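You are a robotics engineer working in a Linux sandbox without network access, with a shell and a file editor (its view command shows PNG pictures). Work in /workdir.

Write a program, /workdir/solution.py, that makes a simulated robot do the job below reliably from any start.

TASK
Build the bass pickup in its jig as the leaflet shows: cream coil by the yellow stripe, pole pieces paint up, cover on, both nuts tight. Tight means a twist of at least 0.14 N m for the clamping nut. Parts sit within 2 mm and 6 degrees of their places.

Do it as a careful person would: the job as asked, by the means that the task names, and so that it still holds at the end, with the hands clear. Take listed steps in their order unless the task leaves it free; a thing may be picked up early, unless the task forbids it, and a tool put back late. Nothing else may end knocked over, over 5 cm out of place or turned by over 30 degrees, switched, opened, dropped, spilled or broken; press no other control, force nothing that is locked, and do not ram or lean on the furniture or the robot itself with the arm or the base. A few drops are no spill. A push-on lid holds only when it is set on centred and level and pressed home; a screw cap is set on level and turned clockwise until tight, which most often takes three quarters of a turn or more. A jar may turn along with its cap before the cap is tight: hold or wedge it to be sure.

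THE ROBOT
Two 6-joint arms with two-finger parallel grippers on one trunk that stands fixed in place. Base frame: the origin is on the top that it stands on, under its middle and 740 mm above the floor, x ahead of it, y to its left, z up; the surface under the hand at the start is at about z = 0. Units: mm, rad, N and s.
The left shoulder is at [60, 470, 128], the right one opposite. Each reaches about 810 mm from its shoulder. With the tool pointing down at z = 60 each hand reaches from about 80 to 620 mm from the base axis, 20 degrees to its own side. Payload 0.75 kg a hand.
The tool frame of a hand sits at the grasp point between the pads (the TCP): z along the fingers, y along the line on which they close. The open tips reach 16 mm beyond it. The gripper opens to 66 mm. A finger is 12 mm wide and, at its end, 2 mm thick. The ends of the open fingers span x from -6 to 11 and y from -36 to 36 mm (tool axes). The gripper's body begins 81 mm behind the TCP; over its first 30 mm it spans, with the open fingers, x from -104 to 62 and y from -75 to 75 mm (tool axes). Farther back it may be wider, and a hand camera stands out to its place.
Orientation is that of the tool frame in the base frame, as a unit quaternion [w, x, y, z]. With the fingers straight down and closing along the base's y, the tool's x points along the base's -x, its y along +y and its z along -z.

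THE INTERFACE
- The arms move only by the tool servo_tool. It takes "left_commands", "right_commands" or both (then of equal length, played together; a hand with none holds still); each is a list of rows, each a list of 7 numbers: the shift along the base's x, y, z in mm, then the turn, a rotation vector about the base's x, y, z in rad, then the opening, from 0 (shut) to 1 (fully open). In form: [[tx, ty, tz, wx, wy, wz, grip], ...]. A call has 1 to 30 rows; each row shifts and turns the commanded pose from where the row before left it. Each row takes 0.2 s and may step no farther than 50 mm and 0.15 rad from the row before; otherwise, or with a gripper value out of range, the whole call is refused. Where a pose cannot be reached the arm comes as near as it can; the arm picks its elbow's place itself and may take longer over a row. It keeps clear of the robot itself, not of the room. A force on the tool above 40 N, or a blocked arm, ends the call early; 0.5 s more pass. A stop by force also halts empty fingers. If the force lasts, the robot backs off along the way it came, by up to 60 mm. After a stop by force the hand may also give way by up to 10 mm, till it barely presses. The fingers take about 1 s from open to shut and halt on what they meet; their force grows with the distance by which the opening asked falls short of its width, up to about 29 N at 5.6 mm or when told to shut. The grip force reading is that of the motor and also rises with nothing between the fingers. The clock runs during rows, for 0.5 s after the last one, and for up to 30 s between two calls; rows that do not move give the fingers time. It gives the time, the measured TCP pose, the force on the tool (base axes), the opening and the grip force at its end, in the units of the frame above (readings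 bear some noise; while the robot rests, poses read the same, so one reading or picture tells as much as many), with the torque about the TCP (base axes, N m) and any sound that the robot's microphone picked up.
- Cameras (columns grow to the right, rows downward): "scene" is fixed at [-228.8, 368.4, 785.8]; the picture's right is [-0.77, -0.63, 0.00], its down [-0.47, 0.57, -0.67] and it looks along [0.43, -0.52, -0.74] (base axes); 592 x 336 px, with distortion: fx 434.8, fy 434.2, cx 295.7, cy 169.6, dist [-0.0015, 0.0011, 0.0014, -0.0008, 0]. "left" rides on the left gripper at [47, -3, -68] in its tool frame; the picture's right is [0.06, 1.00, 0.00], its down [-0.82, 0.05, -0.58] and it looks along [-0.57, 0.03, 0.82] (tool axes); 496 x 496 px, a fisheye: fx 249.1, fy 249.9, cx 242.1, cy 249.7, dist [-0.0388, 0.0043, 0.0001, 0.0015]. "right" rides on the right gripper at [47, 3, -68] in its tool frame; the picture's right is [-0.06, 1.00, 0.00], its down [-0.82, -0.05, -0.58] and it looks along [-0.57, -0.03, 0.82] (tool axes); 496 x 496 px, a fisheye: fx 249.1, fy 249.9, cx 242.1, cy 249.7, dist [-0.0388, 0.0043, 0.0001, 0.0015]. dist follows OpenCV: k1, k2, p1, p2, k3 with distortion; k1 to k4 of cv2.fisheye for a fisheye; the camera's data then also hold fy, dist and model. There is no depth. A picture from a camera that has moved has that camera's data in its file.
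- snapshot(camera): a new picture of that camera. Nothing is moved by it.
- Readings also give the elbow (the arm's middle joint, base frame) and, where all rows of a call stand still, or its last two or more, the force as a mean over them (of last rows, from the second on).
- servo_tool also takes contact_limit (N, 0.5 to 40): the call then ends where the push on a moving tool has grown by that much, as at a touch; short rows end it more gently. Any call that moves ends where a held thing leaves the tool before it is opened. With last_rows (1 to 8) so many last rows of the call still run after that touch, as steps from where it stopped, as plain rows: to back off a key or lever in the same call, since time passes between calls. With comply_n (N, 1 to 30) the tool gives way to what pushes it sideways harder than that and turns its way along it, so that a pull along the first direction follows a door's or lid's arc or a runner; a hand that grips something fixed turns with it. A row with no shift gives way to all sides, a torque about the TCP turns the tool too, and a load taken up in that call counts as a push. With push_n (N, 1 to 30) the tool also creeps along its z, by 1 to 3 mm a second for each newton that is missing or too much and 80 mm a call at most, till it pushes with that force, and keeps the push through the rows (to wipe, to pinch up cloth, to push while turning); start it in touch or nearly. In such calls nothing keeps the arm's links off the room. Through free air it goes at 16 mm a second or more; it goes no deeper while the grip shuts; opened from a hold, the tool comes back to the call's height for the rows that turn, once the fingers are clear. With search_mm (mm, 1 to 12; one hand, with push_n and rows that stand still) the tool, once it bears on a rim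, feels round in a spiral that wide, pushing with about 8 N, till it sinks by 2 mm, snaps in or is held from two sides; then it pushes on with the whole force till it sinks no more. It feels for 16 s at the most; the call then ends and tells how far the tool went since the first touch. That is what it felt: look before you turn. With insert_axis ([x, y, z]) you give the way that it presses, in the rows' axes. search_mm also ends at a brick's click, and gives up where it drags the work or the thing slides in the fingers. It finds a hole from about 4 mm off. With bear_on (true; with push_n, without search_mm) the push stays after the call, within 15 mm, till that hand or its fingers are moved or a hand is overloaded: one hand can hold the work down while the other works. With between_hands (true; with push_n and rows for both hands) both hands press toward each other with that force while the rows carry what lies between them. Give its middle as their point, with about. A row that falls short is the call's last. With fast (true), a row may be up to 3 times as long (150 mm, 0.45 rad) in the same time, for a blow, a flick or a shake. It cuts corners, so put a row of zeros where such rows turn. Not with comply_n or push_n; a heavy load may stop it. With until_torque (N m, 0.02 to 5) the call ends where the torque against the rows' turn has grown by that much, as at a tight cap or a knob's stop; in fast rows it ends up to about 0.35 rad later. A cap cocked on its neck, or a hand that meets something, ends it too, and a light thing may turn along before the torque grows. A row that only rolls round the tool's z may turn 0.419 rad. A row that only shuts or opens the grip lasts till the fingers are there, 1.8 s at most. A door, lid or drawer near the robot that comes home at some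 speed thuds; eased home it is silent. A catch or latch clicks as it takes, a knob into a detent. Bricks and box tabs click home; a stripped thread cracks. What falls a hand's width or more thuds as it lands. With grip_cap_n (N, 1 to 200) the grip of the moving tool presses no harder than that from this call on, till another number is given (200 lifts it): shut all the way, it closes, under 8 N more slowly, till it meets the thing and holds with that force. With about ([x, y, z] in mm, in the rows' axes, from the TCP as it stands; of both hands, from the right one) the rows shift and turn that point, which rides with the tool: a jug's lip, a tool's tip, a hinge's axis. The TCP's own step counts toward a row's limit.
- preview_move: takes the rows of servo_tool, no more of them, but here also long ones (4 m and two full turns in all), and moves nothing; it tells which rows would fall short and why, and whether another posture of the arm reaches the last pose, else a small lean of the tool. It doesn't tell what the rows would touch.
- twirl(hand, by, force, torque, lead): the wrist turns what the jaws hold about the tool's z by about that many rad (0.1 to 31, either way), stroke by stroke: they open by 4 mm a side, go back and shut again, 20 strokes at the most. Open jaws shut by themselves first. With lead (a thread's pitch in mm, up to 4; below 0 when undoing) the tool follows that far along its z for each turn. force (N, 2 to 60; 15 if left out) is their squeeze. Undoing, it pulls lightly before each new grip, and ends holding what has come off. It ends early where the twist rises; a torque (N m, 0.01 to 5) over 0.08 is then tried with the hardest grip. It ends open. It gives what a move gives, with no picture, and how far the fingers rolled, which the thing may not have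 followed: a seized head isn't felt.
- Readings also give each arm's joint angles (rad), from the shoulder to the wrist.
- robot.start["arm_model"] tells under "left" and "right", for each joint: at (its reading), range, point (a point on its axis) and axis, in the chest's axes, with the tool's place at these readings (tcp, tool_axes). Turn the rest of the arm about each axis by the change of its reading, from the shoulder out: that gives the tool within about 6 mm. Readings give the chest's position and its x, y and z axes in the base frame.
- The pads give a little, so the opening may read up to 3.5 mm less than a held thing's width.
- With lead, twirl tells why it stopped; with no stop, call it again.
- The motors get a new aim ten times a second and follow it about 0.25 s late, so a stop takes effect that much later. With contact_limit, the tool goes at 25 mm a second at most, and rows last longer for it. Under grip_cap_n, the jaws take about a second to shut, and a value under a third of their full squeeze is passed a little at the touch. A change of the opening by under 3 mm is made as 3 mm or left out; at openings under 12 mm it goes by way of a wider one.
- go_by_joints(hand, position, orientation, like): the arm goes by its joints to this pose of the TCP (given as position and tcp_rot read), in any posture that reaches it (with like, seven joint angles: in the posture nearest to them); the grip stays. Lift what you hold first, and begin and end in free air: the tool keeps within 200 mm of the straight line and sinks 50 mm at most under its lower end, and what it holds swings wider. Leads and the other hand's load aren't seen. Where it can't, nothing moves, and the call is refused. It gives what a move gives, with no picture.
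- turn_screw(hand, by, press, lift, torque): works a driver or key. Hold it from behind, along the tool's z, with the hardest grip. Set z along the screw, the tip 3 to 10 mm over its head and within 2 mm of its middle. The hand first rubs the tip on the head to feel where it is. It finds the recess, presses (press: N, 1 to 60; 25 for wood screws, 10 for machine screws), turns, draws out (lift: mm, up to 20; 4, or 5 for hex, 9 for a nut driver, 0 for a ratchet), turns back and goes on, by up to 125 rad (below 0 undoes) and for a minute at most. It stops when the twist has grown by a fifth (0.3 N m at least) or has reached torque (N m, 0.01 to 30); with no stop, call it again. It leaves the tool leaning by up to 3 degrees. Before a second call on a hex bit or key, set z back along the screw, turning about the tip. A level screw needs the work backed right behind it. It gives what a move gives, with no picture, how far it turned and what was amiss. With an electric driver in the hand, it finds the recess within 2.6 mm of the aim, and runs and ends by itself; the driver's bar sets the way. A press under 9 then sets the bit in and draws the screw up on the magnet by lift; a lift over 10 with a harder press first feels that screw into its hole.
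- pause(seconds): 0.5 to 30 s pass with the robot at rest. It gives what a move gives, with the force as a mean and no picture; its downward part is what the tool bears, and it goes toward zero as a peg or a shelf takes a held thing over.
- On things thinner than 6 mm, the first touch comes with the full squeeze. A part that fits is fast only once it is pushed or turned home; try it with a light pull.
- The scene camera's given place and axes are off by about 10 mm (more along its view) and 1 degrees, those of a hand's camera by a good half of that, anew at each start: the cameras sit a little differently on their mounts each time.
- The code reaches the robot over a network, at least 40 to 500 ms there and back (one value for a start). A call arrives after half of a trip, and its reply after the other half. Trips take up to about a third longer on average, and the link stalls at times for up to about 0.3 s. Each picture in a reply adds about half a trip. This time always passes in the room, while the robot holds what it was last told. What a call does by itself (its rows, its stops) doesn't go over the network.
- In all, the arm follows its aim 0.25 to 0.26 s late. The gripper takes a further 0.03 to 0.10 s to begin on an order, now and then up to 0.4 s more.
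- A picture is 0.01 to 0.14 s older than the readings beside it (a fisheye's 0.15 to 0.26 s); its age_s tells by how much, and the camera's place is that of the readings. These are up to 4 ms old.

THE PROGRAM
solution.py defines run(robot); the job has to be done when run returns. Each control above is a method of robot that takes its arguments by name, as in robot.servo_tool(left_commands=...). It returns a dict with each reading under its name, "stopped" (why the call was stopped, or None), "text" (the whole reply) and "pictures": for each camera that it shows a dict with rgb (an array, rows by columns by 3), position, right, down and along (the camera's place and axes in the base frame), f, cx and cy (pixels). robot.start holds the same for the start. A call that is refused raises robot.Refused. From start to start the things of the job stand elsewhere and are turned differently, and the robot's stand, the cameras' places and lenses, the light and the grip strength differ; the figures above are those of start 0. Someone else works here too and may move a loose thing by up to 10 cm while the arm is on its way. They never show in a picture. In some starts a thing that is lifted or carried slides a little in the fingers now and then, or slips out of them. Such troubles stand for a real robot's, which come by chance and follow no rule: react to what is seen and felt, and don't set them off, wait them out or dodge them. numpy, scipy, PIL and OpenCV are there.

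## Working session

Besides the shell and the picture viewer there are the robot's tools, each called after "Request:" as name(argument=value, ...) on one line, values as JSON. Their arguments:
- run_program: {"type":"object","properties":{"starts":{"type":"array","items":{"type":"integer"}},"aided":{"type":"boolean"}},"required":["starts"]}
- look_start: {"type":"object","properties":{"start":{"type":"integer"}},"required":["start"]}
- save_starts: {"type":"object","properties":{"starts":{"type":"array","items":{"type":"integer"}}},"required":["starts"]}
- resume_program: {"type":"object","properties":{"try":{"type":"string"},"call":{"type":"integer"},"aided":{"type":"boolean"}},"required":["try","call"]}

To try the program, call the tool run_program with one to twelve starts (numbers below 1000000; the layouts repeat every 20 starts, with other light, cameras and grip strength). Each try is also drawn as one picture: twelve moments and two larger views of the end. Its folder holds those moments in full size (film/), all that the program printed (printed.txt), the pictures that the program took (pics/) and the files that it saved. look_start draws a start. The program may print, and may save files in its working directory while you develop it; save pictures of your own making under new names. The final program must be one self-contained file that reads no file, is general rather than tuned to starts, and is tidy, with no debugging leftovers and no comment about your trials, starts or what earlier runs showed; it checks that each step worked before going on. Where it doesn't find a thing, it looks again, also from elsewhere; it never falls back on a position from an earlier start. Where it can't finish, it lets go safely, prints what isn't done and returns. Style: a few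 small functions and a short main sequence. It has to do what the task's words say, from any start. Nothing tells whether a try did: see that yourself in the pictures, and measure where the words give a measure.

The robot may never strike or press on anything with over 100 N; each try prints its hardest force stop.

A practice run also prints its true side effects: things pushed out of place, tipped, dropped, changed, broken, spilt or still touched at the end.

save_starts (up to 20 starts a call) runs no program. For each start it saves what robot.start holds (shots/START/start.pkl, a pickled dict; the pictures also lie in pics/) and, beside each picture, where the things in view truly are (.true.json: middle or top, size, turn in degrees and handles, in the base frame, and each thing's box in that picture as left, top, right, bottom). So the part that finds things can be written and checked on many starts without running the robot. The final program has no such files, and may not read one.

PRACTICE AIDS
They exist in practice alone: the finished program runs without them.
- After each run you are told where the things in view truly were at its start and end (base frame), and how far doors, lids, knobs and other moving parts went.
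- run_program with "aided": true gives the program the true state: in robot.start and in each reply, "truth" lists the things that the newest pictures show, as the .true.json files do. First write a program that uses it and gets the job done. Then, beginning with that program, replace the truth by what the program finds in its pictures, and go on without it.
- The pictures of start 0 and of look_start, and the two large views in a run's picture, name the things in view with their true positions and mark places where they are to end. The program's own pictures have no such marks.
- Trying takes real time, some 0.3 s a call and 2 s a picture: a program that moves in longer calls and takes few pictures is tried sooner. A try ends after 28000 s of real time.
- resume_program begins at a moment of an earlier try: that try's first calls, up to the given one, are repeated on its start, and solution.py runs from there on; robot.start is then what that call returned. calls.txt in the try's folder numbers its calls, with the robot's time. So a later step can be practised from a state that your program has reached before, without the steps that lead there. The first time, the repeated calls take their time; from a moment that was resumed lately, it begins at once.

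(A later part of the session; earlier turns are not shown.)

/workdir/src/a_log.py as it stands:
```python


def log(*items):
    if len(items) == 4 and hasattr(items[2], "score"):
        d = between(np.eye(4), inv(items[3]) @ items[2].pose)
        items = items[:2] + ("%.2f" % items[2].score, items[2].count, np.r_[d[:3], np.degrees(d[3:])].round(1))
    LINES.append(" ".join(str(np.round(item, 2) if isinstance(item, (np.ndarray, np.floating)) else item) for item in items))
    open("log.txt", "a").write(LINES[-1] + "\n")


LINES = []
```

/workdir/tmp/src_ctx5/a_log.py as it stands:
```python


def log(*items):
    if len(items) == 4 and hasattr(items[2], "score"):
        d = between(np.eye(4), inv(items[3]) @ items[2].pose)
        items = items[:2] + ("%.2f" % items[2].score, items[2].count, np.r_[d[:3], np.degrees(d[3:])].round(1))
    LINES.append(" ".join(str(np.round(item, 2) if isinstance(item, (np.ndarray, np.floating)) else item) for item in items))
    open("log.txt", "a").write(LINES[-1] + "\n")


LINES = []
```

View /workdir/tmp/s.png

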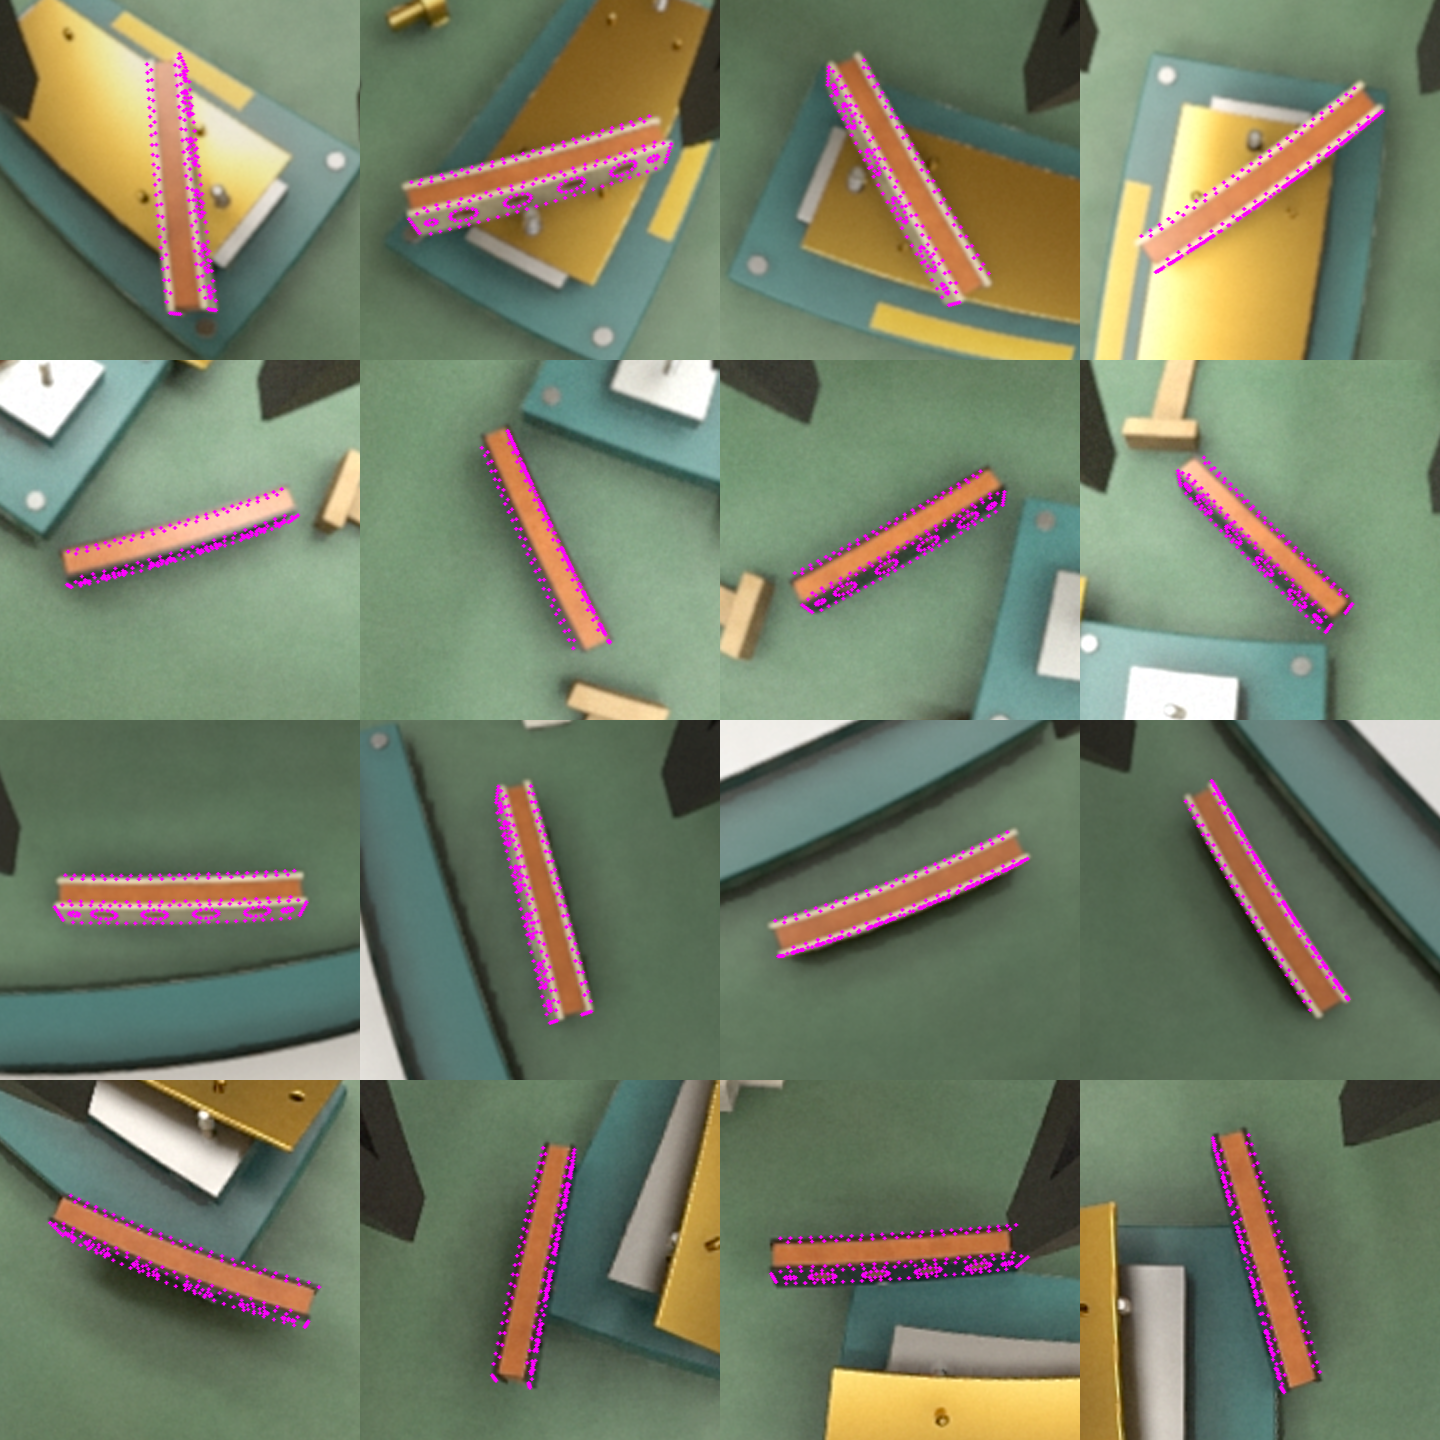

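```bash
cd /workdir && ls && wc -l src/* && cat src/a_geometry.py src/a_log.py src/b_arm.py
```

```text
__pycache__
ba_jig.py
build.sh
cases.py
collect.py
dev.py
dev_main.py
drops.py
dropset.py
edge_groups.py
edit.py
exp1.py
exp2.py
exp3.py
final.py
fing0.py
flat_test.py
glob_ba.py
harness.py
hist.py
idplot.py
intr.py
kin0.py
kin1.py
kin2.py
kin3.py
lib.py
nutpics.py
off.py
parts0.py
pics
plan_all.py
plot.py
runs
shots
show.py
solution.py
src
start0
t.py
t2.py
tmp
tools.py
v.py
vis0.py
why.py
      0 src/__pycache__
     70 src/a_geometry.py
     11 src/a_log.py
    201 src/b_arm.py
    176 src/c_shapes.py
    114 src/d_vision.py
    294 src/e_finding.py
    183 src/f_bench.py
    103 src/g_plans.py
    382 src/h_handling.py
     59 src/i_main.py
   1593 totalwc: src/__pycache__: Is a directory
```

```bash
cd /workdir && cat src/c_shapes.py src/d_vision.py
```

```text
# -------------------------------------------------------------------- shapes

BOTH = (-1, 1)
BLOCK_TOP, STUD_TOP, STUD_Y = 28.0, 45.0, 63.0
PLATE_TOP, COIL_X, COIL_TOP, HOLE_YS = 2.0, 16.5, 12.0, (-28.5, -9.5, 9.5, 28.5)
POLE_LENGTH, NUT_LENGTH, RACK_FLOOR = 20.0, 30.0, 4.0


class Shape:
    """A thing's edges, for fitting it to pictures, and the boxes and drums that it fills."""

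    def __init__(self):
        self.points, self.tangents = np.zeros((0, 3)), np.zeros((0, 3))
        self.boxes, self.drums, self.outlined = [], [], []

    def add(self, points, tangents):
        self.points, self.tangents = np.vstack([self.points, points]), np.vstack([self.tangents, tangents])

    def line(self, a, b, count):
        self.add(np.linspace(a, b, count + 2)[1:-1], np.tile(unit(np.subtract(b, a)), (count, 1)))

    def ring(self, x, y, z, radius, count=14):
        way = circle(count)
        self.add([x, y, z] + radius * way, np.cross(Z, way))

    def outline(self, x0, x1, y0, y1, z):
        for y in (y0, y1):
            self.line((x0, y, z), (x1, y, z), int((x1 - x0) / 4) + 2)
        for x in (x0, x1):
            self.line((x, y0, z), (x, y1, z), int((y1 - y0) / 4) + 2)

    def block(self, half_x, half_y, top):
        self.outline(-half_x, half_x, -half_y, half_y, top)
        self.boxes.append(np.array([[-half_x, -half_y, 0], [half_x, half_y, top]]))

    def drum(self, radius, bottom, top, count=20):
        self.ring(0, 0, top, radius, count)
        self.ring(0, 0, bottom, radius, count)
        self.drums.append((radius, bottom, top))
        self.outlined.append((radius, bottom, top))

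    def edges(self, eye):
        """Edge points and their directions, with the drums' outlines as seen from the eye."""
        points, tangents = [self.points], [self.tangents]
        for radius, bottom, top in self.outlined:
            spread = np.arccos(min(radius / (np.hypot(*eye[:2]) + 1e-9), 1))
            for angle in np.arctan2(eye[1], eye[0]) + spread * np.array(BOTH):
                side = radius * np.cos(angle), radius * np.sin(angle)
                points.append(np.linspace([*side, bottom], [*side, top], 9)[1:-1])
                tangents.append(np.tile(Z, (7, 1)))
        return np.vstack(points), np.vstack(tangents)

    def hides(self, eye, points, margin=-0.15):
        """Which points the thing hides from the eye."""
        ray = points - eye + 1e-9
        hidden = np.zeros(len(points), bool)
        for low, high in self.boxes:
            a, b = (low - margin - eye) / ray, (high + margin - eye) / ray
            enter, leave = np.minimum(a, b).max(1), np.maximum(a, b).min(1)
            hidden |= (enter < leave) & (enter < 1) & (leave > 0)
        for radius, bottom, top in self.drums:
            square, half = (ray[:, :2] ** 2).sum(1), ray[:, :2] @ eye[:2]
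            root = np.sqrt(np.maximum(half ** 2 - square * (eye[:2] @ eye[:2] - (radius + margin) ** 2), 0))
            a, b = (bottom - margin - eye[2]) / ray[:, 2], (top + margin - eye[2]) / ray[:, 2]
            enter = np.maximum((-half - root) / square, np.minimum(a, b))
            leave = np.minimum((-half + root) / square, np.maximum(a, b))
            hidden |= (enter < leave) & (enter < 1) & (leave > 0)
        return hidden

    def distance(self, points):
        """How far points lie outside the thing."""
        gaps = [np.abs(points - (low + high) / 2) - (high - low) / 2 for low, high in self.boxes]
        gaps += [np.c_[np.hypot(points[:, 0], points[:, 1]) - radius, np.abs(points[:, 2] - (low + top) / 2) - (top - low) / 2]
                 for radius, low, top in self.drums]
        return np.min([np.linalg.norm(np.maximum(gap, 0), axis=1) + np.minimum(gap.max(1), 0) for gap in gaps], 0)

    def solids(self):
        """The corner points of each convex piece."""
        return [np.array(list(itertools.product(*box.T))) for box in self.boxes] + [
            np.vstack([radius * circle(16) + z * Z for z in ends]) for radius, *ends in self.drums]

    def corners(self):
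        return np.vstack(self.solids())

    def size(self):
        return np.ptp(self.corners, axis=0)


def circle(count):
    angles = np.arange(count) * 2 * np.pi / count
    return np.c_[np.cos(angles), np.sin(angles), np.zeros(count)]


def make_shapes():
    """All shapes stand on z = 0 with their length along y; poles and nuts have their axis along z."""
    shapes = {name: Shape() for name in ("jig", "rack", "stand", "plate", "coil", "coil on edge", "cover", "pole", "nut")}
    jig, rack, stand, plate, coil, on_edge, cover, pole, nut = shapes.values()
    jig.block(48.8, 93.6, 15.5)
    jig.block(18.8, 77.5, BLOCK_TOP)
    jig.outline(-47.0, -36.7, -40, 40, 17.4)
    rack.block(35.9, 67.4, 12.2)
    stand.block(18, 50, 14)
    plate.block(28.4, 73, PLATE_TOP)
    coil.block(9.1, 46, COIL_TOP)
    cover.block(28.6, 50.1, 19.1)
    cover.boxes.append(np.array([[-11.1, -73.2, 0], [11.1, 73.2, 2]]))
    for y in HOLE_YS:
        coil.ring(0, y, COIL_TOP, 4.65)
    for end in BOTH:
        plate.ring(0, end * STUD_Y, PLATE_TOP, 2.8)
        coil.ring(0, end * 40, COIL_TOP, 1.95, 8)
        cover.ring(0, end * STUD_Y, 2, 2.76)
        cover.line((-11.1, end * 73.2, 2), (11.1, end * 73.2, 2), 8)
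        for side in BOTH:
            jig.ring(side * 39.9, end * 84.7, 17.8, 3.35, 10)
            plate.ring(side * COIL_X, end * 40, 8.6, 1.4, 6)
            cover.line((side * 11.1, end * 50.1, 2), (side * 11.1, end * 73.2, 2), 8)
            for y in (9.5, 28.5):
                cover.ring(side * COIL_X, end * y, 19.1, 5.1)
            for y in (15, 45):
                rack.ring(side * 16, end * y, 12.2, 5.34, 10)
    on_edge.boxes.append(np.array([[-6, -46, 0], [6, 46, 18.2]]))
    for side in BOTH:
        T = shift(z=9.1) @ turn(Y, 90 * side) @ shift(z=-COIL_TOP / 2)
        on_edge.add(apply(T, coil.points), coil.tangents @ T[:3, :3].T)
        on_edge.line((4.5 * side, -44, 18.2), (4.5 * side, 44, 18.2), 20)
    pole.drum(4.5, 0, 9.6, 12)
    pole.drum(4.55, 9.6, POLE_LENGTH, 28)
    nut.drum(5.5, 0, 20, 12)
    nut.drum(11.8, 20, NUT_LENGTH, 28)
    return shapes


SHAPES = make_shapes()


def finger_edges(width):
    """The sharp edges of both fingers, in the tool frame."""
    fingers = Shape()
    for side in BOTH:
        near, far, far_root, outer, outer_root = (np.array([[7.76, 0, 16], [-1.43, -0.1, 15.9], [-23.5, 6.1, -45.2], [
            8.49, 1.4, 16], [17.9, 22.5, -31.4]]) + width / 2 * Y) * [1, side, 1]
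        fingers.line(near, far, 8)
        fingers.line(far, far_root, 24)
        fingers.line(outer, outer_root, 24)
    return fingers


def finger_slices(width, side, count):
    """The corners of one finger's cross-sections from its tip to its root, in the tool frame."""
    depths, far, near, inner, outer = np.array([[-72, -30, 26, 9, 45], [-44, -23.5, 26, 6.1, 31], [
        -36.7, -20.5, 19, 5.3, 25], [16, -1.5, 8.5, 0, 1.8]]).T
    return np.array([[(np.interp(z, depths, x), side * (width / 2 + np.interp(z, depths, y)), z)
                      for x in (far, near) for y in (inner, outer)] for z in np.linspace(16, -72, count)])


@functools.cache
def gripper_points(width):
    """Points that outline the gripper and the wrist, in the tool frame."""
    fingers = [finger_slices(width, side, 19).reshape(-1, 3) for side in BOTH]
    body = [(x, y, z) for x in np.linspace(-104, 62, 7) for y in np.linspace(-75, 75, 5) for z in (-81, -111)]
    camera = [(x, y, -62) for x in (40, 62) for y in (-18, 18)]
    return np.vstack(fingers + [body, camera] + [50 * circle(8) - depth * Z for depth in (160, 220)])


def robot_bodies(arms):
    """The camera mast and the arms' feet, as (shape, pose)."""
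    foot, tube, base = Shape(), Shape(), Shape()
    foot.drums, tube.drums = [(50, 0, 44), (40, 44, 90)], [(26, 0, 600)]
    base.drums = [(104, 0, 22), (68, 0, 190)]
    base.boxes = [np.array([[-190, -50, 0], [0, 50, 60]]), np.array([[-80, -98, 0], [80, 98, 80]])]
    return [(foot, np.eye(4)), (tube, shift(z=70) @ turn(Y, -16))] + [(base, shift(*arm.points[0, :2])) for arm in arms]


# -------------------------------------------------------------------- vision


def camera_pose(picture):
    return axes_pose([picture["right"], picture["down"], picture["along"]], picture["position"])


class View:
    """A hand camera's picture, with the posture in which it was taken."""

    def __init__(self, arm, picture):
        self.arm, self.q, self.width = arm, arm.q, arm.width
        self.focal, self.centre = np.array([picture["f"], picture["fy"]]), np.array([picture["cx"], picture["cy"]])
        self.lens = np.r_[picture["dist"][::-1], 1]
        self.image = cv2.GaussianBlur(picture["rgb"].astype(np.float32), (0, 0), 0.7)
        self.rim = cv2.circle(np.zeros(self.image.shape[:2], np.uint8), self.centre.astype(int).tolist(), 265, 1, -1) > 0
        self.update()

    def update(self):
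        """Place the camera by the arm's present calibration and mask out the fingers."""
        self.tool = self.arm.true_pose(self.q)
        self.camera = self.tool @ self.arm.mount()
        pieces = [piece for side in BOTH for slices in [finger_slices(self.width, side, 13)]
                  for piece in np.concatenate([slices[1:], slices[:-1]], 1)]
        fingers = self.silhouette(pieces, inv(self.arm.mount()))
        self.usable = self.rim & (cv2.dilate(fingers.astype(np.uint8), np.ones((5, 5), np.uint8)) == 0)

    def project(self, points):
        across = np.hypot(points[..., 0], points[..., 1]) + 1e-9
        angle = np.arctan2(across, points[..., 2])
        return points[..., :2] * (angle * np.polyval(self.lens, angle ** 2) / across)[..., None] * self.focal + self.centre

    def ground(self, pixels, z):
        """Where the pixels' rays meet the level z."""
        flat = (pixels - self.centre) / self.focal
        bent = angle = np.linalg.norm(flat, axis=-1) + 1e-9
        for _ in range(6):
            angle = bent / np.polyval(self.lens, angle ** 2)
        rays = np.c_[flat * (np.sin(angle) / bent)[:, None], np.cos(angle)] @ self.camera[:3, :3].T
        return self.camera[:3, 3] + rays * ((z - self.camera[2, 3]) / np.minimum(rays[:, 2], -1e-3))[:, None]

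    def sample(self, pixels, image=None):
        pixels = np.asarray(pixels, np.float32).reshape(len(pixels), -1, 2)
        image = self.image if image is None else image.astype(np.float32)
        return cv2.remap(image, pixels[..., 0], pixels[..., 1], cv2.INTER_LINEAR)

    def silhouette(self, solids, T):
        mask = np.zeros(self.rim.shape, np.uint8)
        for corners in solids:
            cv2.fillConvexPoly(mask, cv2.convexHull(np.int32(self.project(apply(T, corners)) * 8)), 1, shift=3)
        return mask > 0

    def tints(self):
        """Log red and blue over green, and log brightness, each against the mat's."""
        light = np.log(self.image + 8)
        tints = np.dstack([light[..., 0] - light[..., 1], light[..., 2] - light[..., 1], light.mean(2)])
        green = self.usable & (tints[..., 0] < -0.08) & (tints[..., 1] < -0.1)
        return np.moveaxis(tints - np.median(tints[green if green.any() else self.rim], 0), 2, 0)

    def match(self, shape, T, reach, others):
        """For each visible edge point, the nearest strong edge across it within reach (pixels)."""
        eye = inv(T)[:3, 3]
        points, tangents = shape.edges(eye)
        pixels = self.project(apply(T, points))
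        shown = ~shape.hides(eye, points) & (self.sample(pixels, self.usable)[:, 0] > 0.99)
        for other, place in others:
            shown &= ~other.hides(inv(place)[:3, 3], apply(inv(place) @ T, points), 0.7)
        if shown.sum() < 10:
            return None
        points, pixels = points[shown], pixels[shown]
        along = unit(self.project(apply(T, points + 0.1 * tangents[shown])) - pixels)
        across, steps = along[:, ::-1] * [-1, 1], np.arange(-reach - 1, reach + 1.1, 0.5)
        line = pixels[:, None] + steps[:, None] * across[:, None]
        profile = sum(self.sample(line + offset * along[:, None]) for offset in (-0.8, 0, 0.8)) / 3
        slope = np.linalg.norm(profile[:, 2:] - profile[:, :-2], axis=-1)
        before, middle, after, steps = slope[:, :-2], slope[:, 1:-1], slope[:, 2:], steps[2:-2]
        merit = ((middle >= after) & (middle > before)) * np.minimum(middle, 25) * np.exp(-(steps / reach) ** 2)
        best = np.arange(len(points)), merit.argmax(1)
        bend = np.minimum(before[best] - 2 * middle[best] + after[best], -1e-6)
        offset = steps[best[1]] + 0.5 * np.clip(0.5 * (before[best] - after[best]) / bend, -1, 1)
        return points, pixels + offset[:, None] * across, across, np.clip((middle[best] - 2) / 8, 0, 1) * (merit[best] > 0)

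    def misses(self, T, points, pixels, across, strength):
        """How far matched edge points miss their edges, how that changes with the pose, and how sure each match is."""
        seen = apply(T, points)
        error = ((self.project(seen) - pixels) * across).sum(1)
        slope = ((self.project(seen[:, None] + 1e-3 * T[:3, :3].T) - pixels[:, None]) * across[:, None]).sum(2)
        slope = (slope - error[:, None]) / 1e-3
        return error, np.c_[slope, np.cross(points, slope)], strength

    def fit(self, shape, start, play, reaches=(8, 5, 3, 2, 2), others=(), partners=()):
        """Fit a shape's pose in the camera frame to the edges in this picture and in those of the partner views.

        play is how far (mm, rad; in the shape's frame) it may be from start. others hide it."""
        T, prior = start, np.diag(1 / np.square(play))
        frames = {view: inv(view.camera) @ self.camera for view in (self, *partners)}
        for reach in reaches:
            matches = {view: view.match(shape, frame @ T, reach, [(other, frame @ place) for other, place in others])
                       for view, frame in frames.items()}
            if matches[self] is None:
                return Fit(start, np.float64(0), 0, np.diag(np.square(play)))
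            for power in (1, 1, 2):
                error, J, strength = map(np.concatenate, zip(*(view.misses(frames[view] @ T, *found)
                                                               for view, found in matches.items() if found)))
                weight = strength / (1 + (4 * error / reach) ** 2) ** power
                H = J.T @ (J * weight[:, None]) + prior
                T = T @ motion(-np.linalg.solve(H, J.T @ (weight * error) + prior @ between(np.eye(4), inv(start) @ T)))
        good = (strength > 0.2) & (np.abs(error) < 0.8)
        return Fit(T, good.mean(), good.sum(), np.linalg.inv(H))


Fit = collections.namedtuple("Fit", "pose score count spread")
```

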